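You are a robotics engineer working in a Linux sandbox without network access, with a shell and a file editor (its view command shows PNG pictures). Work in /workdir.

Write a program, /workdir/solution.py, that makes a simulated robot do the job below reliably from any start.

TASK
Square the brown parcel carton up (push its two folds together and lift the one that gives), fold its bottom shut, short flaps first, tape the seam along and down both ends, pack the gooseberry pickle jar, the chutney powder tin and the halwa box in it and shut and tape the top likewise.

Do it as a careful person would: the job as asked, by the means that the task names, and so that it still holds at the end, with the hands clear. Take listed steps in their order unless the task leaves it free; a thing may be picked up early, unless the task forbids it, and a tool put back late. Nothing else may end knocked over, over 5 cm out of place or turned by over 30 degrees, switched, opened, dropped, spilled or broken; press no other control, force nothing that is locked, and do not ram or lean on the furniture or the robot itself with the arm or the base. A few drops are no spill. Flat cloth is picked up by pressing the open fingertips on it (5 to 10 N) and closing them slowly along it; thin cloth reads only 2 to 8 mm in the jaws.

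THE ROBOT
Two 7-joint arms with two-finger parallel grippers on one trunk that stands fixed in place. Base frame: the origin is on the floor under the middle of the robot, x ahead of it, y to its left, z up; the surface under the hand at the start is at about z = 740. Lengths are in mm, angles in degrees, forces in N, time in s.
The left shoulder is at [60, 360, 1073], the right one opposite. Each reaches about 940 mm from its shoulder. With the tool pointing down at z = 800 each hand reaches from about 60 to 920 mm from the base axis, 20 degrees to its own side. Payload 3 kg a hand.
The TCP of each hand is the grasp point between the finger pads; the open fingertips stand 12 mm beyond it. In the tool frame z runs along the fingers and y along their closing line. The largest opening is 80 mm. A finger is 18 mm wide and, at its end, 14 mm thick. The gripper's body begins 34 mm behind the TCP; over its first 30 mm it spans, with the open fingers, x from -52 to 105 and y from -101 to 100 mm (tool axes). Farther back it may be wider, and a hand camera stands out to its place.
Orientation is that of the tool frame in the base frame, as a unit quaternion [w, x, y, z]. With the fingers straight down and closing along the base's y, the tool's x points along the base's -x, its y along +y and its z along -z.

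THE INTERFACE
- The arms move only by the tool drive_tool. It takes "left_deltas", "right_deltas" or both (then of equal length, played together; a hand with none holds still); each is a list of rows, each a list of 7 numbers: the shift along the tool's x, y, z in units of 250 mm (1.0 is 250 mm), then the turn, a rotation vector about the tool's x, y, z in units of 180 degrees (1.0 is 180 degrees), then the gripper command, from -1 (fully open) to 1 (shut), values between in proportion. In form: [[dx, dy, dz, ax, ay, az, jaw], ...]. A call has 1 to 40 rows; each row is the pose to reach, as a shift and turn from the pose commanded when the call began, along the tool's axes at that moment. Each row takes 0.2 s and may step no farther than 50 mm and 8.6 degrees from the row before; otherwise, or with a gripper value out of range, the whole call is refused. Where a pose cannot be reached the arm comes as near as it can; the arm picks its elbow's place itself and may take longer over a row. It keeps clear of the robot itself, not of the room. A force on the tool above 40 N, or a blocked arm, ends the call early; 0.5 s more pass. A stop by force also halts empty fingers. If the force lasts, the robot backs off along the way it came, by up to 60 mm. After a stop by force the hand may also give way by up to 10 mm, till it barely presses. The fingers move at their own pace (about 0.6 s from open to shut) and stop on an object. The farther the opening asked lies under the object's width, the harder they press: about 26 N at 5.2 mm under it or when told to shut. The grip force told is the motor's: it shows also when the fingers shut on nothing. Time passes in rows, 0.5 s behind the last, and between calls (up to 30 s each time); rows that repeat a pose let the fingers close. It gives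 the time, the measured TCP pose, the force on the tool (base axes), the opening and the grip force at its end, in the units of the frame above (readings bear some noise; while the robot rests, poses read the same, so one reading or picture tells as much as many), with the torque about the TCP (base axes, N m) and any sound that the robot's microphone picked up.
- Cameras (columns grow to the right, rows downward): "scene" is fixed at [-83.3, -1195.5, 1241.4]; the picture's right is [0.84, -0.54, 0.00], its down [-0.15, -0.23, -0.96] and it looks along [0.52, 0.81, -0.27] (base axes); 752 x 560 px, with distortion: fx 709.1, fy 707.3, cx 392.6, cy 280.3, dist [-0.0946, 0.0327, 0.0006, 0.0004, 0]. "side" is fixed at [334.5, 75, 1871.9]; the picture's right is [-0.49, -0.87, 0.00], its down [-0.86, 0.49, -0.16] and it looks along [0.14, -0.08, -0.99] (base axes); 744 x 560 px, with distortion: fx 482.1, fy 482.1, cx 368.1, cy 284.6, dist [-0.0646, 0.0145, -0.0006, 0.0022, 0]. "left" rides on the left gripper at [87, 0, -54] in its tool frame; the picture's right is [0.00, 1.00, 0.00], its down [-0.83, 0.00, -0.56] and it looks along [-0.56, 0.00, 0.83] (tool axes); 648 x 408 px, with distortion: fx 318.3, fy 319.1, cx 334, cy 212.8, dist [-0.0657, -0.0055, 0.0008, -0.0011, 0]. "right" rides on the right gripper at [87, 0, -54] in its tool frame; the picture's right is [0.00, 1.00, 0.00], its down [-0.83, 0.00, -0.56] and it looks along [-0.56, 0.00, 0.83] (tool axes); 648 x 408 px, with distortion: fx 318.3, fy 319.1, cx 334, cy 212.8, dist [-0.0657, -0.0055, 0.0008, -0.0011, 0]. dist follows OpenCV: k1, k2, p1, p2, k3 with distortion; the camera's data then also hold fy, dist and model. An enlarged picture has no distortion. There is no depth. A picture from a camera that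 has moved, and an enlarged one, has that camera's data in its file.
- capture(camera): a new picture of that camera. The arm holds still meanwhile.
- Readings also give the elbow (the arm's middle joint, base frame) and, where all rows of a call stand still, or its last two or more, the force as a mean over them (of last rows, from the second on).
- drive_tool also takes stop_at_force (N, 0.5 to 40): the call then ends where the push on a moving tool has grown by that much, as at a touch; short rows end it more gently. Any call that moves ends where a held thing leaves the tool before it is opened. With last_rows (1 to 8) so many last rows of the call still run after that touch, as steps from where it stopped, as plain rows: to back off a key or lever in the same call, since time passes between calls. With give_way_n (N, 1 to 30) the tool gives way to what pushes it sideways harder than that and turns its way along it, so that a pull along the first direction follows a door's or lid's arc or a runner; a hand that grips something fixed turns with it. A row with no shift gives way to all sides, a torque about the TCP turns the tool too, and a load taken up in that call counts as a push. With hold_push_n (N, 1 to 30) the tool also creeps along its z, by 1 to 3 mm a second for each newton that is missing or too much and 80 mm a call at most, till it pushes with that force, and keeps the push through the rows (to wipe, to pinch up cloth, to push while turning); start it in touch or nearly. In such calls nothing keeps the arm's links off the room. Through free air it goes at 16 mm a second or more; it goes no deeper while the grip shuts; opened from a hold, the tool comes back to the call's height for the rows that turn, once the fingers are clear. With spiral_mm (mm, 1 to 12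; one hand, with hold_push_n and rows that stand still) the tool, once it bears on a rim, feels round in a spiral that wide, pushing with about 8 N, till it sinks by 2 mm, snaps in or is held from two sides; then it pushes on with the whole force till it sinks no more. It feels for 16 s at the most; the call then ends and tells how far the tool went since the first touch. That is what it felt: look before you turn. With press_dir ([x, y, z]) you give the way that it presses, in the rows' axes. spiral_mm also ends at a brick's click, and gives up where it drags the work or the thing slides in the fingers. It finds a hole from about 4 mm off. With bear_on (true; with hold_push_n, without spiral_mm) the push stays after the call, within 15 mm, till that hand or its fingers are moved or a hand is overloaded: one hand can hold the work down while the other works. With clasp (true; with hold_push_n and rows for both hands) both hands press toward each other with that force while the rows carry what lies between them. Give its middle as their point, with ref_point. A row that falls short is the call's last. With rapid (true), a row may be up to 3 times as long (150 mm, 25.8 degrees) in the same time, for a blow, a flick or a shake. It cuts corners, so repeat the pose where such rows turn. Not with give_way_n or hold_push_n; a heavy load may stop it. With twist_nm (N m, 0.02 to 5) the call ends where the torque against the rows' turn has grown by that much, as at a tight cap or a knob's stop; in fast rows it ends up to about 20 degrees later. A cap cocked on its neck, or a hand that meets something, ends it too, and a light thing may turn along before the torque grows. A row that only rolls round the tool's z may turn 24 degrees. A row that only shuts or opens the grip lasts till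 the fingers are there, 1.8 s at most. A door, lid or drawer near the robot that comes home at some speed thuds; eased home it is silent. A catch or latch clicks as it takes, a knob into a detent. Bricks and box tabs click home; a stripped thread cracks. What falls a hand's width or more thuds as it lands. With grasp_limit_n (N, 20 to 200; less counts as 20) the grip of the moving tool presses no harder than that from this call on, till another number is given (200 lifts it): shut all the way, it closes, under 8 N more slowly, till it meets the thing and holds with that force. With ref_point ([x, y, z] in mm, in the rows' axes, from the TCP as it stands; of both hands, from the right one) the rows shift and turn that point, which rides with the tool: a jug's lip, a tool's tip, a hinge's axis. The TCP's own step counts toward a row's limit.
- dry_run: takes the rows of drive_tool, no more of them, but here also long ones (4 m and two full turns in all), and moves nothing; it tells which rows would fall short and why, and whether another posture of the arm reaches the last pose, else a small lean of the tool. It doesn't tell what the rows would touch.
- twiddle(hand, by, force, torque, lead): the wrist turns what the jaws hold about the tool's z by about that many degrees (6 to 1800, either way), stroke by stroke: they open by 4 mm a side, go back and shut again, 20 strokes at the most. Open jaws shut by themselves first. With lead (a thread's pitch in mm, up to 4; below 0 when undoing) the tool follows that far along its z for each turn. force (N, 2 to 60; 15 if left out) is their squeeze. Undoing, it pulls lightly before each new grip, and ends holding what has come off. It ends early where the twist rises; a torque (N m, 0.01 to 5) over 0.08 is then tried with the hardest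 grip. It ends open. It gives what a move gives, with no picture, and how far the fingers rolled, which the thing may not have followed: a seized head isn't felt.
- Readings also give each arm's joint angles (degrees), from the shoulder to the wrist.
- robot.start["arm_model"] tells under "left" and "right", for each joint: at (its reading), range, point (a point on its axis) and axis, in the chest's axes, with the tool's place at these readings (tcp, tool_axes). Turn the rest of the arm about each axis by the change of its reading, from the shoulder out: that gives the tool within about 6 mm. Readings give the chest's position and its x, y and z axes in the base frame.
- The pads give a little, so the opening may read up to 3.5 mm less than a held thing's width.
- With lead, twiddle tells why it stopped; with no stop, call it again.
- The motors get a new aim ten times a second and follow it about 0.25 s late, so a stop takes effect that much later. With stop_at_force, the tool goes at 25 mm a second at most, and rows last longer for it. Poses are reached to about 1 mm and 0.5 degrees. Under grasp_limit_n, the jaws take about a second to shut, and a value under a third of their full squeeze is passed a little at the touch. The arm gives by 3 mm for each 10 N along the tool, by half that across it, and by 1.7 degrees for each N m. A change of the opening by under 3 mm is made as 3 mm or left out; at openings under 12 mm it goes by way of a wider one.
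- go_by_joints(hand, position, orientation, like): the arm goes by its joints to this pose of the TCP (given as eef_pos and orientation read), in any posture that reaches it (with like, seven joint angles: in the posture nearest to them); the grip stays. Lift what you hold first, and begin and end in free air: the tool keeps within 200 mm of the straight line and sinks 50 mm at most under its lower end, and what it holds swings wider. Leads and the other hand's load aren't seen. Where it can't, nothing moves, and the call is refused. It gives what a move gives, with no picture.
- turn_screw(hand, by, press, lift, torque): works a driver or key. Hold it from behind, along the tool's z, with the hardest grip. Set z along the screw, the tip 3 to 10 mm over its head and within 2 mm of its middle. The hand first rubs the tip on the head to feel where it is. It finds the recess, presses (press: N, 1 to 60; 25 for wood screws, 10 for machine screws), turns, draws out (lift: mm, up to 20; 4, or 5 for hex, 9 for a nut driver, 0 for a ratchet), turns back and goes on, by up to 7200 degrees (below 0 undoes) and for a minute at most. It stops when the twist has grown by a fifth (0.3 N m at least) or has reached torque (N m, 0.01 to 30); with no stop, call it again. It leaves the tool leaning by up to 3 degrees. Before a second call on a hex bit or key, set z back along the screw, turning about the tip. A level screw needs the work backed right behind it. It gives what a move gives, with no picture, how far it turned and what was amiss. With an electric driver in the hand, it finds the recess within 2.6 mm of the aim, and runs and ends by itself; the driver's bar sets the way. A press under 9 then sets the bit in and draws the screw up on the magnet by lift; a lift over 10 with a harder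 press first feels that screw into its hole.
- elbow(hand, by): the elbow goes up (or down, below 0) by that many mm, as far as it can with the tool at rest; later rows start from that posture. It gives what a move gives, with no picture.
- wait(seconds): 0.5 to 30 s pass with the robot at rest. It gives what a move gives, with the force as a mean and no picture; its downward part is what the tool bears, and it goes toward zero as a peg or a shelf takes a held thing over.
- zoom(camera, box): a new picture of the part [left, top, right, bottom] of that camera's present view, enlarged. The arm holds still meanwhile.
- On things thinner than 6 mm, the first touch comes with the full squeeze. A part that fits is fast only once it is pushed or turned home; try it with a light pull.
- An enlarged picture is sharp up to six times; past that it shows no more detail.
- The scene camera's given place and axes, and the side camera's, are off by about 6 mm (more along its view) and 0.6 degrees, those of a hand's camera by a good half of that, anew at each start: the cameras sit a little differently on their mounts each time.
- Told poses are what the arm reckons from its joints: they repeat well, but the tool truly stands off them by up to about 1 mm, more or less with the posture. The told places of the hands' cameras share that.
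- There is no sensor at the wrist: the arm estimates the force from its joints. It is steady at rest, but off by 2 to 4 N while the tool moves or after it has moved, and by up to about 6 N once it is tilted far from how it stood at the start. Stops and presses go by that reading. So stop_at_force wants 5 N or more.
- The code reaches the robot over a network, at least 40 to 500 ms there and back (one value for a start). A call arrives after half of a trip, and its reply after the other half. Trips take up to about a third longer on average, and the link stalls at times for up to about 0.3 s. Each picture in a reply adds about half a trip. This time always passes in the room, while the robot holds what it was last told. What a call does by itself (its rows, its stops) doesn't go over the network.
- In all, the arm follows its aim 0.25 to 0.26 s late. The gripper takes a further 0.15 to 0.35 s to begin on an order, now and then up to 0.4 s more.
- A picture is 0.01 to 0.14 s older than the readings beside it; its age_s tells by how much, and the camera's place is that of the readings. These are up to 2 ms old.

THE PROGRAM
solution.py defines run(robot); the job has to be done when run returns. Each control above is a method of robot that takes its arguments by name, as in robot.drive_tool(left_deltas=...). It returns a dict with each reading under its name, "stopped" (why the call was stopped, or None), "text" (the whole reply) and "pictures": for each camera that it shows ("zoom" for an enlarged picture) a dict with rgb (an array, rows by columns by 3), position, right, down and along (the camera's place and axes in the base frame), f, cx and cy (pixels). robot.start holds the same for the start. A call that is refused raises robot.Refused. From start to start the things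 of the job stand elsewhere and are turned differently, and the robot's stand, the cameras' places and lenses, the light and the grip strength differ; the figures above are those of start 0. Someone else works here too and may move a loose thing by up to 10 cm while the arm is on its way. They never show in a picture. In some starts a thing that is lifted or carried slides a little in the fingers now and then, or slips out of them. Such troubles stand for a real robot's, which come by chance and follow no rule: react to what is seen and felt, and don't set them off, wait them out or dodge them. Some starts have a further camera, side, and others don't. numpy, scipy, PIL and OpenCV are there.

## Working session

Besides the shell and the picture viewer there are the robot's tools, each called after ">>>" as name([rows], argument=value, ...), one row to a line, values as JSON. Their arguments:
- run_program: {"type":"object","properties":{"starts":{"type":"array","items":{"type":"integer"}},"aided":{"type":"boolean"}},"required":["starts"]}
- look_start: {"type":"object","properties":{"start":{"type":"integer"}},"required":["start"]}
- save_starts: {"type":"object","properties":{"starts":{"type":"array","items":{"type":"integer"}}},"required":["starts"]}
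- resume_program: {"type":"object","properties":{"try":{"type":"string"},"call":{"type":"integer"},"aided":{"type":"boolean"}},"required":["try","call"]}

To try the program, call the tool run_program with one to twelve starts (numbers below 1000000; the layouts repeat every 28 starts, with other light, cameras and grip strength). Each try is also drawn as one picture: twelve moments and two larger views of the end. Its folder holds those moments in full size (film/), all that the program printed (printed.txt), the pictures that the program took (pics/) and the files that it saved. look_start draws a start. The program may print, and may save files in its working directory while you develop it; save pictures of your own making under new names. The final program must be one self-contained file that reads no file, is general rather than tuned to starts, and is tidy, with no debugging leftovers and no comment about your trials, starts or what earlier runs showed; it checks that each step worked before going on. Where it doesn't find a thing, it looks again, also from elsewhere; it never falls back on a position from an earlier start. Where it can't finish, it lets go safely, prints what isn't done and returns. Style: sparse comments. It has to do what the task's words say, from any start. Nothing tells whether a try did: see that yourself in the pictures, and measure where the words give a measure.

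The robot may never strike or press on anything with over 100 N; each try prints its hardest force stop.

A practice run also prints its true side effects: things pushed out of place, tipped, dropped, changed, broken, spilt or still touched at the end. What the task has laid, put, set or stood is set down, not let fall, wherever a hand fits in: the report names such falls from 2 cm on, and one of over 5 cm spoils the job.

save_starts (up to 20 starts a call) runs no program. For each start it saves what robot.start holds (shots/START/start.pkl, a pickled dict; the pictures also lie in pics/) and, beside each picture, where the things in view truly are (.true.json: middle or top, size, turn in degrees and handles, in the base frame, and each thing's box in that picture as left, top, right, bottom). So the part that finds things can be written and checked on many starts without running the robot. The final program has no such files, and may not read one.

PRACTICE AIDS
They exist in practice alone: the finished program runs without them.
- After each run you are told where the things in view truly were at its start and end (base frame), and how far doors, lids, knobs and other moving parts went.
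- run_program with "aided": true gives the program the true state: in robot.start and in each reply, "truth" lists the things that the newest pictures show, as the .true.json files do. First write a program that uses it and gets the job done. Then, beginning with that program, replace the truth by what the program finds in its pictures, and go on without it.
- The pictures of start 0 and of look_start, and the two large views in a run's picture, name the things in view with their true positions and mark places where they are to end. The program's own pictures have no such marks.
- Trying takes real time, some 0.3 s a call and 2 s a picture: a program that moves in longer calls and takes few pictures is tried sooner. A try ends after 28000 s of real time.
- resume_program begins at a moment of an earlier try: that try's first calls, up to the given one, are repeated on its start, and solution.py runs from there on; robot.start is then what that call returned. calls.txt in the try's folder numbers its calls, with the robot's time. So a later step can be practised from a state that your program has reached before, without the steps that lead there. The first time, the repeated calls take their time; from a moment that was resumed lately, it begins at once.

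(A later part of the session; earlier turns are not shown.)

>>> run_program(starts=[106,112,113,114,115,116,117,118,119,120], aided=true)

```text
start 106: the program ran to its end; ended at 781 s after 302 calls; force stops 0; side effects: none; picture: runs/111_start106/film.png
truly, at the start (base frame, mm): brown parcel carton middle [504.0, -125.0, 742.0], turned -77.0 degrees; gooseberry pickle jar middle [537.0, 245.0, 782.0], turned -168.0 degrees; brown parcel carton inside top [460.0, -135.0, 813.0], turned -77.0 degrees; chutney powder tin middle [556.0, 157.0, 783.0], turned -168.0 degrees; halwa box middle [575.0, 69.0, 778.0], turned -168.0 degrees; brown parcel carton back top flap middle [620.0, -242.0, 751.0], turned to 0.0 degrees (shut 90.0, open 0.0); brown parcel carton back wall middle [535.0, -262.0, 751.0], turned to 178.0 degrees (shut 90.0, open 0.0); food board middle [556.0, 157.0, 744.0], turned -168.0 degrees; brown parcel carton right wall middle [542.0, -291.0, 744.0], turned to 2.0 degrees (shut 90.0, open 0.0); blue tape gun middle [550.0, -429.0, 769.0], turned 11.0 degrees; brown parcel carton back bottom flap middle [451.0, -281.0, 751.0], turned to 0.0 degrees (shut 90.0, open 0.0); brown parcel carton right bottom flap middle [462.0, -309.0, 744.0], turned to -0.0 degrees (shut 90.0, open 0.0); brown parcel carton front top flap middle [588.0, -106.0, 742.0], turned to 0.0 degrees (shut 90.0, open 0.0); brown parcel carton left top flap middle [577.0, -77.0, 748.0], turned to 0.0 degrees (shut 90.0, open 0.0); brown parcel carton left wall middle [497.0, -96.0, 748.0], turned to 2.0 degrees (shut 90.0, open 0.0); brown parcel carton front bottom flap middle [420.0, -145.0, 742.0], turned to 0.0 degrees (shut 90.0, open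 0.0)
truly, at the end (base frame, mm): brown parcel carton middle [591.0, -202.0, 792.0], turned -134.0 degrees; gooseberry pickle jar middle [491.0, -189.0, 781.0], turned -162.0 degrees; brown parcel carton inside top [540.0, -152.0, 748.0], turned -134.0 degrees; chutney powder tin middle [594.0, -119.0, 782.0], turned -1.0 degrees; halwa box middle [543.0, -163.0, 777.0], turned 108.0 degrees; brown parcel carton right top flap middle [490.0, -200.0, 839.0], turned to 89.7 degrees (shut 90.0, open 0.0); brown parcel carton back top flap middle [509.0, -131.0, 843.0], turned to 90.0 degrees (shut 90.0, open 0.0); brown parcel carton left top flap middle [585.0, -108.0, 839.0], turned to 89.7 degrees (shut 90.0, open 0.0); brown parcel carton front top flap middle [566.0, -177.0, 843.0], turned to 90.0 degrees (shut 90.0, open 0.0); brown parcel carton right wall middle [466.0, -227.0, 792.0], turned to 87.2 degrees (shut 90.0, open 0.0); brown parcel carton back wall middle [484.0, -106.0, 792.0], turned to 92.8 degrees (shut 90.0, open 0.0)
truly, parts that move: brown parcel carton back top flap turns from 90 (shut) to 0 (open) degrees: 0 at the start, -73.2 to 90 on the way, 90 at the end; brown parcel carton back wall turns from 90 (shut) to 0 (open) degrees: 178 at the start, 85.4 to 178 on the way, 92.8 at the end; brown parcel carton right wall turns from 90 (shut) to 0 (open) degrees: 2 at the start, 2 to 94.6 on the way, 87.2 at the end; brown parcel carton back bottom flap turns from 90 (shut) to 0 (open) degrees: 0 at the start, -3.3 to 90 on the way, 90 at the end; brown parcel carton right bottom flap turns from 90 (shut) to 0 (open) degrees: -0 at the start, -0 to 105.4 on the way, 89.7 at the end; brown parcel carton front top flap turns from 90 (shut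) to 0 (open) degrees: 0 at the start, -73.7 to 90.3 on the way, 90 at the end; brown parcel carton left top flap turns from 90 (shut) to 0 (open) degrees: 0 at the start, 0 to 103.4 on the way, 89.7 at the end; brown parcel carton left wall turns from 90 (shut) to 0 (open) degrees: 2 at the start, 2 to 94.6 on the way, 87.2 at the end

start 112: the program ran to its end; ended at 734 s after 297 calls; force stops 0; side effects: none; picture: runs/111_start112/film.png
truly, at the start (base frame, mm): brown parcel carton middle [439.0, -9.0, 742.0], turned -83.0 degrees; gooseberry pickle jar middle [520.0, 349.0, 782.0], turned -154.0 degrees; brown parcel carton inside top [394.0, -14.0, 813.0], turned -83.0 degrees; chutney powder tin middle [560.0, 269.0, 783.0], turned -154.0 degrees; halwa box middle [600.0, 188.0, 778.0], turned -154.0 degrees; brown parcel carton back wall middle [456.0, -147.0, 751.0], turned to 178.0 degrees (shut 90.0, open 0.0); food board middle [560.0, 269.0, 744.0], turned -154.0 degrees; brown parcel carton back top flap middle [542.0, -137.0, 751.0], turned to 0.0 degrees (shut 90.0, open 0.0); brown parcel carton left wall middle [435.0, 21.0, 748.0], turned to 2.0 degrees (shut 90.0, open 0.0); brown parcel carton front top flap middle [524.0, 2.0, 742.0], turned to 0.0 degrees (shut 90.0, open 0.0); brown parcel carton left top flap middle [517.0, 32.0, 748.0], turned to 0.0 degrees (shut 90.0, open 0.0); brown parcel carton back bottom flap middle [371.0, -158.0, 751.0], turned to 0.0 degrees (shut 90.0, open 0.0); brown parcel carton front bottom flap middle [353.0, -20.0, 742.0], turned to 0.0 degrees (shut 90.0, open 0.0); brown parcel carton left bottom flap middle [353.0, 11.0, 748.0], turned to 0.0 degrees (shut 90.0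, open 0.0); blue tape gun middle [518.0, -354.0, 769.0], turned 17.0 degrees
truly, at the end (base frame, mm): brown parcel carton middle [570.0, -164.0, 792.0], turned -129.0 degrees; gooseberry pickle jar middle [469.0, -162.0, 781.0], turned -163.0 degrees; brown parcel carton inside top [514.0, -118.0, 748.0], turned -129.0 degrees; chutney powder tin middle [559.0, -82.0, 782.0], turned -163.0 degrees; halwa box middle [513.0, -121.0, 777.0], turned -68.0 degrees; brown parcel carton right top flap middle [469.0, -171.0, 839.0], turned to 90.0 degrees (shut 90.0, open 0.0); brown parcel carton back top flap middle [482.0, -100.0, 843.0], turned to 90.2 degrees (shut 90.0, open 0.0); brown parcel carton left top flap middle [556.0, -71.0, 839.0], turned to 90.0 degrees (shut 90.0, open 0.0); brown parcel carton front top flap middle [542.0, -141.0, 843.0], turned to 90.3 degrees (shut 90.0, open 0.0); brown parcel carton right wall middle [448.0, -199.0, 792.0], turned to 87.2 degrees (shut 90.0, open 0.0); brown parcel carton back wall middle [455.0, -78.0, 792.0], turned to 92.8 degrees (shut 90.0, open 0.0)
truly, parts that move: brown parcel carton back wall turns from 90 (shut) to 0 (open) degrees: 178 at the start, 84 to 178 on the way, 92.8 at the end; brown parcel carton back top flap turns from 90 (shut) to 0 (open) degrees: 0 at the start, -71.6 to 90.2 on the way, 90.2 at the end; brown parcel carton left wall turns from 90 (shut) to 0 (open) degrees: 2 at the start, 2 to 96 on the way, 87.2 at the end; brown parcel carton front top flap turns from 90 (shut) to 0 (open) degrees: 0 at the start, -74.7 to 90.3 on the way, 90.3 at the end; brown parcel carton left top flap turns from 90 (shut) to 0 (open) degrees: 0 at the start, -0.2 to 104.9 on the way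, 90 at the end; brown parcel carton back bottom flap turns from 90 (shut) to 0 (open) degrees: 0 at the start, -4.9 to 90.3 on the way, 90 at the end; brown parcel carton front bottom flap turns from 90 (shut) to 0 (open) degrees: 0 at the start, -1.5 to 90.3 on the way, 90 at the end; brown parcel carton left bottom flap turns from 90 (shut) to 0 (open) degrees: 0 at the start, 0 to 105.5 on the way, 89.7 at the end

start 113: the program ran to its end; ended at 707 s after 309 calls; force stops 0; side effects: none; picture: runs/111_start113/film.png
truly, at the start (base frame, mm): gooseberry pickle jar middle [596.0, 6.0, 782.0], turned -1.0 degrees; brown parcel carton inside top [347.0, -187.0, 813.0], turned -93.0 degrees; chutney powder tin middle [597.0, 96.0, 783.0], turned -1.0 degrees; halwa box middle [598.0, 186.0, 778.0], turned -1.0 degrees; food board middle [597.0, 96.0, 744.0], turned -1.0 degrees; brown parcel carton back top flap middle [472.0, -332.0, 751.0], turned to 0.0 degrees (shut 90.0, open 0.0); carton leaflet middle [758.0, -527.0, 873.0], turned -97.0 degrees; brown parcel carton right top flap middle [466.0, -362.0, 744.0], turned to -0.0 degrees (shut 90.0, open 0.0); brown parcel carton front top flap middle [478.0, -192.0, 742.0], turned to 0.0 degrees (shut 90.0, open 0.0); blue tape gun middle [460.0, -538.0, 769.0], turned 10.0 degrees; brown parcel carton left top flap middle [475.0, -162.0, 748.0], turned to 0.0 degrees (shut 90.0, open 0.0); brown parcel carton back wall middle [385.0, -328.0, 751.0], turned to 178.0 degrees (shut 90.0, open 0.0); brown parcel carton right wall middle [384.0, -359.0, 744.0], turned to 2.0 degrees (shut 90.0, open 0.0); yellow school t-shirt middle [779.0, -80.0, 775.0], its own corners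 (two of the hem, then the upper outer ends) [[698.0, -75.0, 742.0], [774.0, -57.0, 741.0], [795.0, -178.0, 741.0], [718.0, -7.0, 743.0]], the middle of its top edge [871.0, -133.0, 742.0], 17% lying open; brown parcel carton left wall middle [393.0, -158.0, 748.0], turned to 2.0 degrees (shut 90.0, open 0.0); brown parcel carton back bottom flap middle [299.0, -324.0, 751.0], turned to 0.0 degrees (shut 90.0, open 0.0)
truly, at the end (base frame, mm): brown parcel carton middle [521.0, -165.0, 792.0], turned -122.0 degrees; gooseberry pickle jar middle [417.0, -168.0, 781.0], turned 38.0 degrees; brown parcel carton inside top [460.0, -127.0, 748.0], turned -122.0 degrees; chutney powder tin middle [501.0, -82.0, 782.0], turned -4.0 degrees; halwa box middle [460.0, -131.0, 777.0], turned -61.0 degrees; brown parcel carton right top flap middle [422.0, -185.0, 839.0], turned to 89.9 degrees (shut 90.0, open 0.0); brown parcel carton back top flap middle [426.0, -114.0, 843.0], turned to 90.1 degrees (shut 90.0, open 0.0); brown parcel carton left top flap middle [495.0, -75.0, 839.0], turned to 89.9 degrees (shut 90.0, open 0.0); brown parcel carton front top flap middle [491.0, -146.0, 843.0], turned to 90.2 degrees (shut 90.0, open 0.0); brown parcel carton right wall middle [404.0, -216.0, 792.0], turned to 87.2 degrees (shut 90.0, open 0.0)
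truly, parts that move: brown parcel carton back top flap turns from 90 (shut) to 0 (open) degrees: 0 at the start, -75.9 to 90.3 on the way, 90.1 at the end; brown parcel carton right top flap turns from 90 (shut) to 0 (open) degrees: -0 at the start, -0 to 107.1 on the way, 89.9 at the end; brown parcel carton front top flap turns from 90 (shut) to 0 (open) degrees: 0 at the start, -73.1 to 90.3 on the way, 90.2 at the end; brown parcel carton left top flap turns from 90 (shut) to 0 (open) degrees: 0 at the start, 0 to 106.3 on the way, 89.9 at the end; brown parcel carton back wall turns from 90 (shut) to 0 (open) degrees: 178 at the start, 85.1 to 178 on the way, 92.8 at the end; brown parcel carton right wall turns from 90 (shut) to 0 (open) degrees: 2 at the start, 2 to 95 on the way, 87.2 at the end; brown parcel carton left wall turns from 90 (shut) to 0 (open) degrees: 2 at the start, 2 to 95 on the way, 87.2 at the end; brown parcel carton back bottom flap turns from 90 (shut) to 0 (open) degrees: 0 at the start, -5.4 to 90.3 on the way, 90 at the end

start 114: the program ran to its end; ended at 781 s after 318 calls; force stops 0; side effects: none; picture: runs/111_start114/film.png
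truly, at the start (base frame, mm): brown parcel carton middle [589.0, -202.0, 742.0], turned -67.0 degrees; gooseberry pickle jar middle [614.0, 47.0, 782.0], turned -39.0 degrees; brown parcel carton inside top [548.0, -220.0, 813.0], turned -67.0 degrees; chutney powder tin middle [671.0, 117.0, 783.0], turned -39.0 degrees; halwa box middle [728.0, 187.0, 778.0], turned -39.0 degrees; brown parcel carton back bottom flap middle [565.0, -365.0, 751.0], turned to 0.0 degrees (shut 90.0, open 0.0); brown parcel carton front bottom flap middle [509.0, -236.0, 742.0], turned to 0.0 degrees (shut 90.0, open 0.0); brown parcel carton left bottom flap middle [501.0, -207.0, 748.0], turned to 0.0 degrees (shut 90.0, open 0.0); brown parcel carton right bottom flap middle [580.0, -391.0, 744.0], turned to -0.0 degrees (shut 90.0, open 0.0); brown parcel carton back wall middle [644.0, -330.0, 751.0], turned to 178.0 degrees (shut 90.0, open 0.0); food board middle [671.0, 117.0, 744.0], turned -39.0 degrees; brown parcel carton left wall middle [577.0, -174.0, 748.0], turned to 2.0 degrees (shut 90.0, open 0.0); brown parcel carton back top flap middle [723.0, -296.0, 751.0], turned to 0.0 degrees (shut 90.0, open 0.0); brown parcel carton left top flap middle [652.0, -142.0, 748.0], turned to 0.0 degrees (shut 90.0, open 0.0); brown parcel carton front top flap middle [668.0, -168.0, 742.0], turned to 0.0 degrees (shut 90.0, open 0.0); brown parcel carton right top flap middle [732.0, -325.0, 744.0], turned to -0.0 degrees (shut 90.0, open 0.0)
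truly, at the end (base frame, mm): brown parcel carton middle [582.0, -214.0, 792.0], turned -134.0 degrees; gooseberry pickle jar middle [478.0, -201.0, 781.0], turned -13.0 degrees; brown parcel carton inside top [530.0, -164.0, 748.0], turned -134.0 degrees; chutney powder tin middle [579.0, -125.0, 782.0], turned 48.0 degrees; halwa box middle [527.0, -169.0, 777.0], turned -72.0 degrees; brown parcel carton right top flap middle [481.0, -214.0, 839.0], turned to 89.9 degrees (shut 90.0, open 0.0); brown parcel carton back top flap middle [500.0, -144.0, 843.0], turned to 90.1 degrees (shut 90.0, open 0.0); brown parcel carton left top flap middle [575.0, -120.0, 839.0], turned to 89.9 degrees (shut 90.0, open 0.0); brown parcel carton front top flap middle [557.0, -189.0, 843.0], turned to 90.3 degrees (shut 90.0, open 0.0); brown parcel carton right wall middle [458.0, -241.0, 792.0], turned to 87.2 degrees (shut 90.0, open 0.0); brown parcel carton back wall middle [474.0, -120.0, 792.0], turned to 92.8 degrees (shut 90.0, open 0.0)
truly, parts that move: brown parcel carton back bottom flap turns from 90 (shut) to 0 (open) degrees: 0 at the start, -2 to 90 on the way, 90 at the end; brown parcel carton front bottom flap turns from 90 (shut) to 0 (open) degrees: 0 at the start, -2.1 to 90 on the way, 90 at the end; brown parcel carton left bottom flap turns from 90 (shut) to 0 (open) degrees: 0 at the start, 0 to 100.5 on the way, 89.7 at the end; brown parcel carton right bottom flap turns from 90 (shut) to 0 (open) degrees: -0 at the start, -0 to 101.3 on the way, 89.7 at the end; brown parcel carton back wall turns from 90 (shut) to 0 (open) degrees: 178 at the start, 84.7 to 178 on the way, 92.8 at the end; brown parcel carton left wall turns from 90 (shut)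 to 0 (open) degrees: 2 at the start, 2 to 95.3 on the way, 87.2 at the end; brown parcel carton back top flap turns from 90 (shut) to 0 (open) degrees: 0 at the start, -74.8 to 90.1 on the way, 90.1 at the end; brown parcel carton left top flap turns from 90 (shut) to 0 (open) degrees: 0 at the start, -0.3 to 90 on the way, 89.9 at the end

start 115: the program ran to its end; ended at 754 s after 321 calls; force stops 0; side effects: none; picture: runs/111_start115/film.png
truly, at the start (base frame, mm): brown parcel carton middle [571.0, -185.0, 742.0], turned -31.0 degrees; gooseberry pickle jar middle [429.0, 109.0, 782.0], turned -62.0 degrees; brown parcel carton inside top [548.0, -223.0, 813.0], turned -31.0 degrees; chutney powder tin middle [508.0, 151.0, 783.0], turned -62.0 degrees; halwa box middle [588.0, 192.0, 778.0], turned -62.0 degrees; brown parcel carton back bottom flap middle [646.0, -332.0, 751.0], turned to 0.0 degrees (shut 90.0, open 0.0); brown parcel carton back wall middle [691.0, -258.0, 751.0], turned to 178.0 degrees (shut 90.0, open 0.0); brown parcel carton front bottom flap middle [526.0, -259.0, 742.0], turned to 0.0 degrees (shut 90.0, open 0.0); brown parcel carton right bottom flap middle [674.0, -344.0, 744.0], turned to -0.0 degrees (shut 90.0, open 0.0); brown parcel carton left bottom flap middle [503.0, -240.0, 748.0], turned to 0.0 degrees (shut 90.0, open 0.0); brown parcel carton left wall middle [546.0, -170.0, 748.0], turned to 2.0 degrees (shut 90.0, open 0.0); brown parcel carton back top flap middle [736.0, -184.0, 751.0], turned to 0.0 degrees (shut 90.0, open 0.0); food board middle [508.0, 151.0, 744.0], turned -62.0 degrees; blue tape gun middle [568.0, -503.0, 769.0], turned 22.0 degrees; brown parcel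 carton front top flap middle [616.0, -112.0, 742.0], turned to 0.0 degrees (shut 90.0, open 0.0); brown parcel carton left top flap middle [588.0, -99.0, 748.0], turned to 0.0 degrees (shut 90.0, open 0.0)
truly, at the end (base frame, mm): brown parcel carton middle [553.0, -181.0, 792.0], turned -127.0 degrees; gooseberry pickle jar middle [451.0, -184.0, 781.0], turned -68.0 degrees; brown parcel carton inside top [496.0, -138.0, 748.0], turned -127.0 degrees; chutney powder tin middle [542.0, -95.0, 782.0], turned 31.0 degrees; halwa box middle [495.0, -141.0, 777.0], turned -65.0 degrees; brown parcel carton right top flap middle [453.0, -193.0, 839.0], turned to 90.0 degrees (shut 90.0, open 0.0); brown parcel carton back top flap middle [463.0, -122.0, 843.0], turned to 90.3 degrees (shut 90.0, open 0.0); brown parcel carton left top flap middle [534.0, -88.0, 839.0], turned to 90.0 degrees (shut 90.0, open 0.0); brown parcel carton front top flap middle [525.0, -159.0, 843.0], turned to 90.3 degrees (shut 90.0, open 0.0); brown parcel carton right wall middle [433.0, -222.0, 792.0], turned to 87.2 degrees (shut 90.0, open 0.0)
truly, parts that move: brown parcel carton back bottom flap turns from 90 (shut) to 0 (open) degrees: 0 at the start, -1.5 to 90.3 on the way, 90 at the end; brown parcel carton back wall turns from 90 (shut) to 0 (open) degrees: 178 at the start, 84.7 to 178 on the way, 92.8 at the end; brown parcel carton front bottom flap turns from 90 (shut) to 0 (open) degrees: 0 at the start, -1.5 to 90.4 on the way, 90 at the end; brown parcel carton right bottom flap turns from 90 (shut) to 0 (open) degrees: -0 at the start, -0 to 105.3 on the way, 89.7 at the end; brown parcel carton left bottom flap turns from 90 (shut) to 0 (open) degrees: 0 at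 the start, 0 to 105.2 on the way, 89.7 at the end; brown parcel carton left wall turns from 90 (shut) to 0 (open) degrees: 2 at the start, 2 to 95.3 on the way, 87.2 at the end; brown parcel carton back top flap turns from 90 (shut) to 0 (open) degrees: 0 at the start, -75.4 to 90.3 on the way, 90.3 at the end; brown parcel carton front top flap turns from 90 (shut) to 0 (open) degrees: 0 at the start, -75.8 to 90.4 on the way, 90.3 at the end

start 116: the program ran to its end; ended at 702 s after 313 calls; force stops 0; side effects: none; picture: runs/111_start116/film.png
truly, at the start (base frame, mm): brown parcel carton middle [631.0, -101.0, 742.0], turned -73.0 degrees; gooseberry pickle jar middle [487.0, 149.0, 782.0], turned -36.0 degrees; brown parcel carton inside top [589.0, -113.0, 813.0], turned -73.0 degrees; chutney powder tin middle [540.0, 222.0, 783.0], turned -36.0 degrees; halwa box middle [593.0, 295.0, 778.0], turned -36.0 degrees; brown parcel carton back bottom flap middle [589.0, -259.0, 751.0], turned to 0.0 degrees (shut 90.0, open 0.0); brown parcel carton right bottom flap middle [601.0, -287.0, 744.0], turned to -0.0 degrees (shut 90.0, open 0.0); brown parcel carton back wall middle [671.0, -235.0, 751.0], turned to 178.0 degrees (shut 90.0, open 0.0); food board middle [540.0, 222.0, 744.0], turned -36.0 degrees; blue tape gun middle [594.0, -433.0, 769.0], turned 13.0 degrees; brown parcel carton front bottom flap middle [549.0, -125.0, 742.0], turned to 0.0 degrees (shut 90.0, open 0.0); brown parcel carton left bottom flap middle [544.0, -95.0, 748.0], turned to 0.0 degrees (shut 90.0, open 0.0); brown parcel carton back top flap middle [754.0, -210.0, 751.0], turned to 0.0 degrees (shut 90.0, open 0.0); brown parcel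 carton left wall middle [623.0, -72.0, 748.0], turned to 2.0 degrees (shut 90.0, open 0.0); brown parcel carton front top flap middle [714.0, -76.0, 742.0], turned to 0.0 degrees (shut 90.0, open 0.0); brown parcel carton left top flap middle [702.0, -48.0, 748.0], turned to 0.0 degrees (shut 90.0, open 0.0)
truly, at the end (base frame, mm): brown parcel carton middle [585.0, -141.0, 792.0], turned -130.0 degrees; gooseberry pickle jar middle [478.0, -137.0, 781.0], turned -66.0 degrees; brown parcel carton inside top [530.0, -95.0, 748.0], turned -130.0 degrees; chutney powder tin middle [576.0, -53.0, 782.0], turned 133.0 degrees; halwa box middle [529.0, -97.0, 777.0], turned -69.0 degrees; brown parcel carton right top flap middle [484.0, -147.0, 839.0], turned to 89.9 degrees (shut 90.0, open 0.0); brown parcel carton back top flap middle [498.0, -77.0, 843.0], turned to 90.2 degrees (shut 90.0, open 0.0); brown parcel carton left top flap middle [572.0, -48.0, 839.0], turned to 89.9 degrees (shut 90.0, open 0.0); brown parcel carton front top flap middle [558.0, -118.0, 843.0], turned to 90.3 degrees (shut 90.0, open 0.0); brown parcel carton right wall middle [463.0, -175.0, 792.0], turned to 87.2 degrees (shut 90.0, open 0.0)
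truly, parts that move: brown parcel carton back bottom flap turns from 90 (shut) to 0 (open) degrees: 0 at the start, -5 to 90.3 on the way, 90 at the end; brown parcel carton right bottom flap turns from 90 (shut) to 0 (open) degrees: -0 at the start, -0 to 104.9 on the way, 89.7 at the end; brown parcel carton back wall turns from 90 (shut) to 0 (open) degrees: 178 at the start, 86 to 178 on the way, 92.8 at the end; brown parcel carton front bottom flap turns from 90 (shut) to 0 (open) degrees: 0 at the start, -3.1 to 90.3 on the way, 90 at the end; brown parcel carton left bottom flap turns from 90 (shut) to 0 (open) degrees: 0 at the start, 0 to 105.7 on the way, 89.7 at the end; brown parcel carton back top flap turns from 90 (shut) to 0 (open) degrees: 0 at the start, -76 to 90.2 on the way, 90.2 at the end; brown parcel carton left wall turns from 90 (shut) to 0 (open) degrees: 2 at the start, 2 to 94 on the way, 87.2 at the end; brown parcel carton front top flap turns from 90 (shut) to 0 (open) degrees: 0 at the start, -73.9 to 90.3 on the way, 90.3 at the end

start 117: the program ran to its end; ended at 774 s after 302 calls; force stops 0; side effects: none; picture: runs/111_start117/film.png
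truly, at the start (base frame, mm): brown parcel carton middle [623.0, -68.0, 742.0], turned -93.0 degrees; gooseberry pickle jar middle [569.0, 321.0, 782.0], turned -165.0 degrees; brown parcel carton inside top [579.0, -66.0, 813.0], turned -93.0 degrees; chutney powder tin middle [592.0, 234.0, 783.0], turned -165.0 degrees; halwa box middle [615.0, 147.0, 778.0], turned -165.0 degrees; food board middle [592.0, 234.0, 744.0], turned -165.0 degrees; brown parcel carton back bottom flap middle [529.0, -203.0, 751.0], turned to 0.0 degrees (shut 90.0, open 0.0); brown parcel carton front bottom flap middle [537.0, -63.0, 742.0], turned to 0.0 degrees (shut 90.0, open 0.0); brown parcel carton left bottom flap middle [542.0, -34.0, 748.0], turned to 0.0 degrees (shut 90.0, open 0.0); brown parcel carton back wall middle [616.0, -208.0, 751.0], turned to 178.0 degrees (shut 90.0, open 0.0); brown parcel carton right bottom flap middle [532.0, -233.0, 744.0], turned to -0.0 degrees (shut 90.0, open 0.0); brown parcel carton left wall middle [625.0, -38.0, 748.0], turned to 2.0 degrees (shut 90.0, open 0.0); brown parcel carton back top flap middle [702.0, -212.0, 751.0], turned to 0.0 degrees (shut 90.0, open 0.0); brown parcel carton left top flap middle [707.0, -42.0, 748.0], turned to 0.0 degrees (shut 90.0, open 0.0); brown parcel carton front top flap middle [709.0, -73.0, 742.0], turned to 0.0 degrees (shut 90.0, open 0.0); blue tape gun middle [581.0, -390.0, 769.0], turned 9.0 degrees
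truly, at the end (base frame, mm): brown parcel carton middle [638.0, -146.0, 792.0], turned -133.0 degrees; gooseberry pickle jar middle [536.0, -131.0, 781.0], turned -158.0 degrees; brown parcel carton inside top [585.0, -97.0, 748.0], turned -133.0 degrees; chutney powder tin middle [635.0, -60.0, 782.0], turned -159.0 degrees; halwa box middle [591.0, -114.0, 776.0], turned 109.0 degrees; brown parcel carton right top flap middle [537.0, -147.0, 839.0], turned to 90.0 degrees (shut 90.0, open 0.0); brown parcel carton back top flap middle [554.0, -77.0, 843.0], turned to 90.3 degrees (shut 90.0, open 0.0); brown parcel carton front top flap middle [612.0, -122.0, 843.0], turned to 90.3 degrees (shut 90.0, open 0.0); brown parcel carton left top flap middle [629.0, -53.0, 839.0], turned to 90.0 degrees (shut 90.0, open 0.0); brown parcel carton right wall middle [513.0, -174.0, 792.0], turned to 87.2 degrees (shut 90.0, open 0.0); brown parcel carton back wall middle [528.0, -53.0, 792.0], turned to 92.8 degrees (shut 90.0, open 0.0)
truly, parts that move: brown parcel carton back bottom flap turns from 90 (shut) to 0 (open) degrees: 0 at the start, -1.9 to 90.1 on the way, 90 at the end; brown parcel carton front bottom flap turns from 90 (shut) to 0 (open) degrees: 0 at the start, -2 to 90.1 on the way, 90 at the end; brown parcel carton left bottom flap turns from 90 (shut) to 0 (open) degrees: 0 at the start, 0 to 104.8 on the way, 89.7 at the end; brown parcel carton back wall turns from 90 (shut) to 0 (open) degrees: 178 at the start, 85.1 to 178 on the way, 92.8 at the end; brown parcel carton right bottom flap turns from 90 (shut) to 0 (open) degrees: -0 at the start, -0 to 105.5 on the way, 89.7 at the end; brown parcel carton left wall turns from 90 (shut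) to 0 (open) degrees: 2 at the start, 2 to 94.9 on the way, 87.2 at the end; brown parcel carton back top flap turns from 90 (shut) to 0 (open) degrees: 0 at the start, -75.4 to 90.3 on the way, 90.3 at the end; brown parcel carton left top flap turns from 90 (shut) to 0 (open) degrees: 0 at the start, -0.2 to 105.3 on the way, 90 at the end

start 118: the program ran to its end; ended at 679 s after 309 calls; force stops 0; side effects: none; picture: runs/111_start118/film.png
truly, at the start (base frame, mm): brown parcel carton middle [477.0, -138.0, 742.0], turned -96.0 degrees; gooseberry pickle jar middle [562.0, 189.0, 782.0], turned 139.0 degrees; brown parcel carton inside top [433.0, -133.0, 813.0], turned -96.0 degrees; chutney powder tin middle [503.0, 121.0, 783.0], turned 139.0 degrees; halwa box middle [444.0, 52.0, 778.0], turned 139.0 degrees; brown parcel carton back top flap middle [549.0, -286.0, 751.0], turned to 0.0 degrees (shut 90.0, open 0.0); brown parcel carton right top flap middle [542.0, -316.0, 744.0], turned to -0.0 degrees (shut 90.0, open 0.0); brown parcel carton back wall middle [463.0, -277.0, 751.0], turned to 178.0 degrees (shut 90.0, open 0.0); brown parcel carton right wall middle [460.0, -307.0, 744.0], turned to 2.0 degrees (shut 90.0, open 0.0); blue tape gun middle [494.0, -535.0, 769.0], turned 19.0 degrees; brown parcel carton front top flap middle [563.0, -147.0, 742.0], turned to 0.0 degrees (shut 90.0, open 0.0); carton leaflet middle [815.0, -515.0, 873.0], turned -101.0 degrees; food board middle [503.0, 121.0, 744.0], turned 139.0 degrees; brown parcel carton left top flap middle [562.0, -116.0, 748.0], turned to 0.0 degrees (shut 90.0, open 0.0); brown parcel carton back bottom flap middle [377.0, -268.0, 751.0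], turned to 0.0 degrees (shut 90.0, open 0.0); brown parcel carton right bottom flap middle [378.0, -299.0, 744.0], turned to -0.0 degrees (shut 90.0, open 0.0)
truly, at the end (base frame, mm): brown parcel carton middle [570.0, -209.0, 792.0], turned -124.0 degrees; gooseberry pickle jar middle [468.0, -214.0, 781.0], turned 137.0 degrees; brown parcel carton inside top [510.0, -169.0, 748.0], turned -124.0 degrees; chutney powder tin middle [557.0, -123.0, 782.0], turned -46.0 degrees; halwa box middle [510.0, -171.0, 777.0], turned 117.0 degrees; brown parcel carton right top flap middle [470.0, -225.0, 839.0], turned to 89.9 degrees (shut 90.0, open 0.0); brown parcel carton back top flap middle [477.0, -154.0, 843.0], turned to 90.1 degrees (shut 90.0, open 0.0); brown parcel carton left top flap middle [547.0, -117.0, 839.0], turned to 89.9 degrees (shut 90.0, open 0.0); brown parcel carton front top flap middle [540.0, -189.0, 843.0], turned to 90.3 degrees (shut 90.0, open 0.0); brown parcel carton right wall middle [451.0, -256.0, 792.0], turned to 87.2 degrees (shut 90.0, open 0.0)
truly, parts that move: brown parcel carton back top flap turns from 90 (shut) to 0 (open) degrees: 0 at the start, -74.9 to 90.1 on the way, 90.1 at the end; brown parcel carton right top flap turns from 90 (shut) to 0 (open) degrees: -0 at the start, -0 to 104.7 on the way, 89.9 at the end; brown parcel carton back wall turns from 90 (shut) to 0 (open) degrees: 178 at the start, 85.2 to 178 on the way, 92.8 at the end; brown parcel carton right wall turns from 90 (shut) to 0 (open) degrees: 2 at the start, 2 to 94.8 on the way, 87.2 at the end; brown parcel carton front top flap turns from 90 (shut) to 0 (open) degrees: 0 at the start, -75.3 to 90.3 on the way, 90.3 at the end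; brown parcel carton left top flap turns from 90 (shut) to 0 (open) degrees: 0 at the start, 0 to 104.7 on the way, 89.9 at the end; brown parcel carton back bottom flap turns from 90 (shut) to 0 (open) degrees: 0 at the start, -5.6 to 90.3 on the way, 90 at the end; brown parcel carton right bottom flap turns from 90 (shut) to 0 (open) degrees: -0 at the start, -0 to 105.1 on the way, 89.7 at the end

start 119: the program ran to its end; ended at 704 s after 300 calls; force stops 0; side effects: none; picture: runs/111_start119/film.png
truly, at the start (base frame, mm): brown parcel carton middle [638.0, -57.0, 742.0], turned -89.0 degrees; gooseberry pickle jar middle [736.0, 161.0, 782.0], turned 73.0 degrees; brown parcel carton inside top [593.0, -57.0, 813.0], turned -89.0 degrees; chutney powder tin middle [650.0, 187.0, 783.0], turned 73.0 degrees; halwa box middle [563.0, 213.0, 778.0], turned 73.0 degrees; brown parcel carton back bottom flap middle [553.0, -198.0, 751.0], turned to 0.0 degrees (shut 90.0, open 0.0); brown parcel carton front bottom flap middle [551.0, -58.0, 742.0], turned to 0.0 degrees (shut 90.0, open 0.0); brown parcel carton left bottom flap middle [555.0, -28.0, 748.0], turned to 0.0 degrees (shut 90.0, open 0.0); brown parcel carton right bottom flap middle [558.0, -228.0, 744.0], turned to -0.0 degrees (shut 90.0, open 0.0); brown parcel carton back wall middle [640.0, -197.0, 751.0], turned to 178.0 degrees (shut 90.0, open 0.0); food board middle [650.0, 187.0, 744.0], turned 73.0 degrees; brown parcel carton left wall middle [637.0, -27.0, 748.0], turned to 2.0 degrees (shut 90.0, open 0.0); brown parcel carton right wall middle [640.0, -227.0, 744.0], turned to 2.0 degrees (shut 90.0, open 0.0); brown parcel carton back top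 flap middle [726.0, -195.0, 751.0], turned to 0.0 degrees (shut 90.0, open 0.0); brown parcel carton left top flap middle [720.0, -25.0, 748.0], turned to 0.0 degrees (shut 90.0, open 0.0); brown parcel carton front top flap middle [724.0, -56.0, 742.0], turned to 0.0 degrees (shut 90.0, open 0.0)
truly, at the end (base frame, mm): brown parcel carton middle [572.0, -163.0, 792.0], turned -124.0 degrees; gooseberry pickle jar middle [469.0, -171.0, 781.0], turned 69.0 degrees; brown parcel carton inside top [513.0, -123.0, 748.0], turned -124.0 degrees; chutney powder tin middle [558.0, -80.0, 782.0], turned -112.0 degrees; halwa box middle [512.0, -124.0, 777.0], turned 117.0 degrees; brown parcel carton right top flap middle [472.0, -180.0, 839.0], turned to 90.0 degrees (shut 90.0, open 0.0); brown parcel carton back top flap middle [479.0, -108.0, 843.0], turned to 90.2 degrees (shut 90.0, open 0.0); brown parcel carton left top flap middle [549.0, -72.0, 839.0], turned to 90.0 degrees (shut 90.0, open 0.0); brown parcel carton front top flap middle [543.0, -143.0, 843.0], turned to 90.3 degrees (shut 90.0, open 0.0); brown parcel carton right wall middle [454.0, -210.0, 792.0], turned to 87.2 degrees (shut 90.0, open 0.0); brown parcel carton back wall middle [450.0, -88.0, 792.0], turned to 92.8 degrees (shut 90.0, open 0.0)
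truly, parts that move: brown parcel carton back bottom flap turns from 90 (shut) to 0 (open) degrees: 0 at the start, -3 to 90.3 on the way, 90 at the end; brown parcel carton front bottom flap turns from 90 (shut) to 0 (open) degrees: 0 at the start, -2.5 to 90.3 on the way, 90 at the end; brown parcel carton left bottom flap turns from 90 (shut) to 0 (open) degrees: 0 at the start, 0 to 105 on the way, 89.7 at the end; brown parcel carton right bottom flap turns from 90 (shut) to 0 (open) degrees: -0 at the start, -0 to 104.8 on the way, 89.7 at the end; brown parcel carton back wall turns from 90 (shut) to 0 (open) degrees: 178 at the start, 86 to 178 on the way, 92.8 at the end; brown parcel carton left wall turns from 90 (shut) to 0 (open) degrees: 2 at the start, 2 to 94 on the way, 87.2 at the end; brown parcel carton right wall turns from 90 (shut) to 0 (open) degrees: 2 at the start, 2 to 94 on the way, 87.2 at the end; brown parcel carton back top flap turns from 90 (shut) to 0 (open) degrees: 0 at the start, -74.1 to 90.2 on the way, 90.2 at the end

start 120: the program ran to its end; ended at 750 s after 289 calls; force stops 0; side effects: none; picture: runs/111_start120/film.png
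truly, at the start (base frame, mm): brown parcel carton middle [590.0, -10.0, 742.0], turned -90.0 degrees; gooseberry pickle jar middle [541.0, 244.0, 782.0], turned -79.0 degrees; brown parcel carton inside top [545.0, -10.0, 813.0], turned -90.0 degrees; chutney powder tin middle [629.0, 261.0, 783.0], turned -79.0 degrees; halwa box middle [717.0, 278.0, 778.0], turned -79.0 degrees; brown parcel carton back bottom flap middle [504.0, -150.0, 751.0], turned to 0.0 degrees (shut 90.0, open 0.0); brown parcel carton front bottom flap middle [504.0, -10.0, 742.0], turned to 0.0 degrees (shut 90.0, open 0.0); brown parcel carton left bottom flap middle [508.0, 20.0, 748.0], turned to 0.0 degrees (shut 90.0, open 0.0); brown parcel carton right bottom flap middle [508.0, -180.0, 744.0], turned to -0.0 degrees (shut 90.0, open 0.0); brown parcel carton back wall middle [590.0, -150.0, 751.0], turned to 178.0 degrees (shut 90.0, open 0.0); brown parcel carton left wall middle [590.0, 20.0, 748.0], turned to 2.0 degrees (shut 90.0, open 0.0); brown parcel carton back top flap middle [676.0, -150.0, 751.0], turned to 0.0 degrees (shut 90.0, open 0.0); brown parcel carton left top flap middle [672.0, 20.0, 748.0], turned to 0.0 degrees (shut 90.0, open 0.0); brown parcel carton front top flap middle [676.0, -10.0, 742.0], turned to 0.0 degrees (shut 90.0, open 0.0); food board middle [629.0, 261.0, 744.0], turned -79.0 degrees; blue tape gun middle [620.0, -380.0, 769.0], turned 10.0 degrees
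truly, at the end (base frame, mm): brown parcel carton middle [587.0, -142.0, 792.0], turned -130.0 degrees; gooseberry pickle jar middle [484.0, -137.0, 781.0], turned -88.0 degrees; brown parcel carton inside top [532.0, -96.0, 748.0], turned -130.0 degrees; chutney powder tin middle [577.0, -58.0, 782.0], turned 91.0 degrees; halwa box middle [531.0, -99.0, 777.0], turned -68.0 degrees; brown parcel carton right top flap middle [487.0, -148.0, 839.0], turned to 90.0 degrees (shut 90.0, open 0.0); brown parcel carton back top flap middle [500.0, -78.0, 843.0], turned to 90.3 degrees (shut 90.0, open 0.0); brown parcel carton left top flap middle [574.0, -48.0, 839.0], turned to 90.0 degrees (shut 90.0, open 0.0); brown parcel carton front top flap middle [560.0, -119.0, 843.0], turned to 90.3 degrees (shut 90.0, open 0.0); brown parcel carton right wall middle [465.0, -176.0, 792.0], turned to 87.2 degrees (shut 90.0, open 0.0); brown parcel carton back wall middle [473.0, -55.0, 792.0], turned to 92.8 degrees (shut 90.0, open 0.0)
truly, parts that move: brown parcel carton back bottom flap turns from 90 (shut) to 0 (open) degrees: 0 at the start, -5 to 90.3 on the way, 90 at the end; brown parcel carton front bottom flap turns from 90 (shut) to 0 (open) degrees: 0 at the start, -2.5 to 90.3 on the way, 90 at the end; brown parcel carton left bottom flap turns from 90 (shut) to 0 (open) degrees: 0 at the start, 0 to 105.2 on the way, 89.7 at the end; brown parcel carton right bottom flap turns from 90 (shut) to 0 (open) degrees: -0 at the start, -0 to 105.1 on the way, 89.7 at the end; brown parcel carton back wall turns from 90 (shut) to 0 (open) degrees: 178 at the start, 85.6 to 178 on the way, 92.8 at the end; brown parcel carton left wall turns from 90 (shut) to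 0 (open) degrees: 2 at the start, 2 to 94.4 on the way, 87.2 at the end; brown parcel carton back top flap turns from 90 (shut) to 0 (open) degrees: 0 at the start, -76.9 to 90.3 on the way, 90.3 at the end; brown parcel carton left top flap turns from 90 (shut) to 0 (open) degrees: 0 at the start, -0.6 to 90.5 on the way, 90 at the end
```

```bash
cd /workdir && sed -i "s/        elif l.startswith('Interrupted: stopped'): pass/        elif l.startswith('Interrupted: stopped') or 'MOVED' in l and (cur in ('6','7','16','17') and 'blue' in l or cur in('11','12','13','15') and 'blue' not in l): pass/" dev/sm.py && python3 dev/sm.py 111
```

```text
## 111_start106  0#0 1#17 2#37 3#47 4#64 5#76 6#85 7#134 8#143 9#152 10#161 11#170 12#188 13#206 14#225 15#235 16#245 17#293 end#302 t780 real1027
 0: work (540.0,-150.0,224.8)
 3: #55 th69 ly s1/2 l2/1 q0.99 from(23.1,0.5,-0.2) err(0.0,1.1,-0.1)
 6: hold [ 18.8 181.2   0.9] 222 334 | seam [0.8 0.8 0.9]
 11: #177 halwa ('(559.1,66.2,11.5)', (68)) ('(16.2,-0.6,179.5)', 68.0)
 12: #195 goose ('(533.3,245.2,0.0)', (76)) ('(3.5,-1.0,168.0)', 76.0)
 16: hold [ 19.  179.9   0.8] 243 330 | seam [0.8 0.7 0.6]
## 111_start112  0#0 1#17 2#37 3#47 4#56 5#68 6#77 7#128 8#137 9#146 10#155 11#164 12#182 13#200 14#218 15#228 16#238 17#288 end#297 t732 real988
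 0: work (510.0,-120.0,231.2)
 6: hold [ 18.1 178.5   1.5] 223 306 | seam [0.8 0.7 0.9]
 12: #189 goose ('(516.6,349.9,-0.0)', (76)) ('(2.6,-2.3,154.0)', 76.0)
 16: hold [ 18.1 179.5   2. ] 220 296 | seam [0.8 0.7 0.6]
## 111_start113  0#0 1#17 2#37 3#47 4#65 5#77 6#86 7#137 8#146 9#155 10#167 11#176 12#194 13#212 14#230 15#240 16#250 17#300 end#309 t706 real972
 0: work (460.0,-130.0,238.0)
 3: #56 th70 ly s1/-1 l2/1 q0.99 from(-20.1,0.5,0.2) err(-1.2,-1.7,-0.3)
 6: hold [ 18.3 180.2  -1.3] 221 304 | seam [0.8 0.7 0.7]
 11: #183 halwa ('(594.9,188.4,-1.5)', (68)) ('(-3.2,2.3,-0.5)', 68.0)
 12: #201 goose ('(591.3,6.7,-0.1)', (76)) ('(-4.7,0.6,0.9)', 76.0)
 13: #219 chutn ('(593.9,97.0,-0.0)', (78)) ('(-3.1,1.0,1.0)', 78.0)
 16: hold [ 18.3 180.1  -1. ] 219 307 | seam [0.8 0.6 0.7]
## 111_start114  0#0 1#29 2#49 3#59 4#77 5#89 6#98 7#147 8#156 9#165 10#174 11#183 12#201 13#219 14#237 15#249 16#259 17#309 end#318 t780 real1040
 0: #12 chutn None None | work (530.0,-170.0,225.6)
 3: #68 th70 ly s-0/-0 l3/4 q0.97 from(-17.4,-0.4,0.1) err(0.2,-2.2,-0.0)
 6: hold [ 18.1 182.3  -0.9] 188 276 | seam [0.8 0.7 0.9]
 7: #151 gun (596.5,-565.1,12.9) (-2.7,-0.5,-0.1)
 8: #165 th93 ly s-0/1 l-0/2 q0.99 from(-4.2,-3.3,-2.2) err(4.0,-3.3,0.1)
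 12: #208 goose ('(609.2,47.8,0.0)', (76)) ('(-4.2,-2.5,39.0)', 76.0)
 13: #226 chutn ('(667.9,117.6,-0.0)', (78)) ('(-2.8,-1.5,39.0)', 78.0)
 16: hold [ 18.2 197.7  -0.5] 213 300 | seam [0.7 0.7 0.7]
## 111_start115  0#0 1#17 2#48 3#58 4#79 5#91 6#100 7#151 8#160 9#169 10#179 11#188 12#206 13#224 14#242 15#252 16#262 17#312 end#321 t753 real996
 0: work (490.0,-140.0,233.5)
 1: #28 th3 ly s3/2 l2/-0 q1.00 from(-4.5,15.2,-19.1)
 6: hold [ 18.3 179.9  -0.5] 233 318 | seam [0.8 0.7 0.9]
 12: #213 goose ('(424.9,109.2,0.1)', (76)) ('(-2.1,-3.5,62.1)', 76.0)
 16: hold [ 18.2 180.7   0.6] 200 284 | seam [0.8 0.7 0.7]
## 111_start116  0#0 1#17 2#37 3#47 4#56 5#68 6#81 7#144 8#153 9#162 10#171 11#180 12#198 13#216 14#235 15#245 16#255 17#304 end#313 t701 real940
 0: work (530.0,-100.0,229.6)
 5: dry l16:meet 39/0
 6: #87 t211 drive 17 L[ 0.2 1.8 -2.5] 29 R[ 0.6 -0.6 0.3] 0 heard: thud row 10 (right hand): the held thing left the tool; the comman | hold [ 18.5 182.6  -0.1] 229 344 | seam [0.8 0.7 1. ]
 11: #187 halwa ('(590.3,297.1,144.2)', (68)) ('(-3.4,0.1,-179.8)', 68.0)
 12: #205 goose ('(484.1,150.7,-0.1)', (76)) ('(-3.4,-0.4,35.9)', 76.0)
 13: #223 chutn ('(538.0,223.9,-0.0)', (78)) ('(-2.8,0.3,36.0)', 78.0) | #235 th92 up s1/1 l-58/-55 q0.99 from(-0.1,1.7,-0.0) err(-1.4,-4.0,0.3)
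 14: #245 th92 up s57/56 l-59/-54 q0.85 from(0.4,-0.2,0.1) err(-1.7,-3.8,0.3) | #245 th92 up s62/28 l-59/-54 q0.85 from(0.4,-0.2,0.1) err(-1.7,-3.8,0.3) | #245 th92 up s57/56 l-59/-54 q0.85 from(15.1,4.0,-5.9) err(-1.7,-3.8,0.3) | #245 th92 up s62/28 l-59/-54 q0.85 from(0.4,-0.2,0.1) err(-1.7,-3.8,0.3)
 16: hold [ 18.6 180.5  -0.7] 240 338 | seam [0.8 0.7 0.6]
## 111_start117  0#0 1#17 2#37 3#47 4#64 5#76 6#85 7#134 8#143 9#152 10#161 11#170 12#188 13#206 14#224 15#234 16#244 17#293 end#302 t773 real1018
 0: work (580.0,-100.0,226.5)
 6: hold [ 18.5 182.5   0.9] 197 314 | seam [0.8 0.7 0.8]
 8: #152 th93 ly s-0/1 l0/1 q0.99 from(0.6,-27.3,0.8) err(2.3,-0.8,0.1)
 11: #177 halwa ('(597.0,143.6,13.8)', (68)) ('(18.3,-1.3,178.8)', 68.0)
 12: #195 goose ('(565.4,321.8,0.1)', (76)) ('(3.3,-1.7,165.1)', 76.0)
 16: hold [ 18.8 181.5   0.8] 198 294 | seam [0.7 0.6 0.6]
## 111_start118  0#0 1#17 2#37 3#47 4#64 5#76 6#85 7#137 8#146 9#155 10#167 11#176 12#194 13#212 14#231 15#241 16#251 17#300 end#309 t679 real928
 0: work (510.0,-170.0,235.2)
 6: hold [ 17.3 195.5   3.9] 231 326 | seam [0.8 0.7 0.9]
 16: hold [ 18.5 178.5   1.8] 212 298 | seam [0.8 0.7 0.7]
## 111_start119  0#0 1#17 2#37 3#47 4#56 5#68 6#80 7#130 8#139 9#148 10#157 11#166 12#184 13#202 14#221 15#231 16#241 17#291 end#300 t704 real949
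 0: work (520.0,-110.0,234.4)
 5: dry l16:meet 24/0
 6: hold [ 18.3 178.8   2. ] 218 310 | seam [0.8 0.7 1. ]
 15: #241 th92 up s86/82 l39/44 q0.96 from(-18.5,-1.7,-1.4) err(-0.3,-0.3,0.1)
 16: hold [ 18.3 180.1   1.9] 226 318 | seam [0.8 0.8 0.7]
## 111_start120  0#0 1#17 2#26 3#36 4#45 5#57 6#66 7#117 8#126 9#135 10#144 11#153 12#171 13#189 14#208 15#218 16#228 17#280 end#289 t748 real980
 0: work (530.0,-100.0,229.6)
 6: hold [ 18.1 198.7   4. ] 233 354 | seam [0.8 0.8 0.9]
 12: #178 goose ('(537.0,244.0,0.0)', (76)) ('(-0.8,-3.9,79.0)', 76.0)
 16: hold [ 18.5 179.8   1.6] 237 334 | seam [0.8 0.7 0.5]
```

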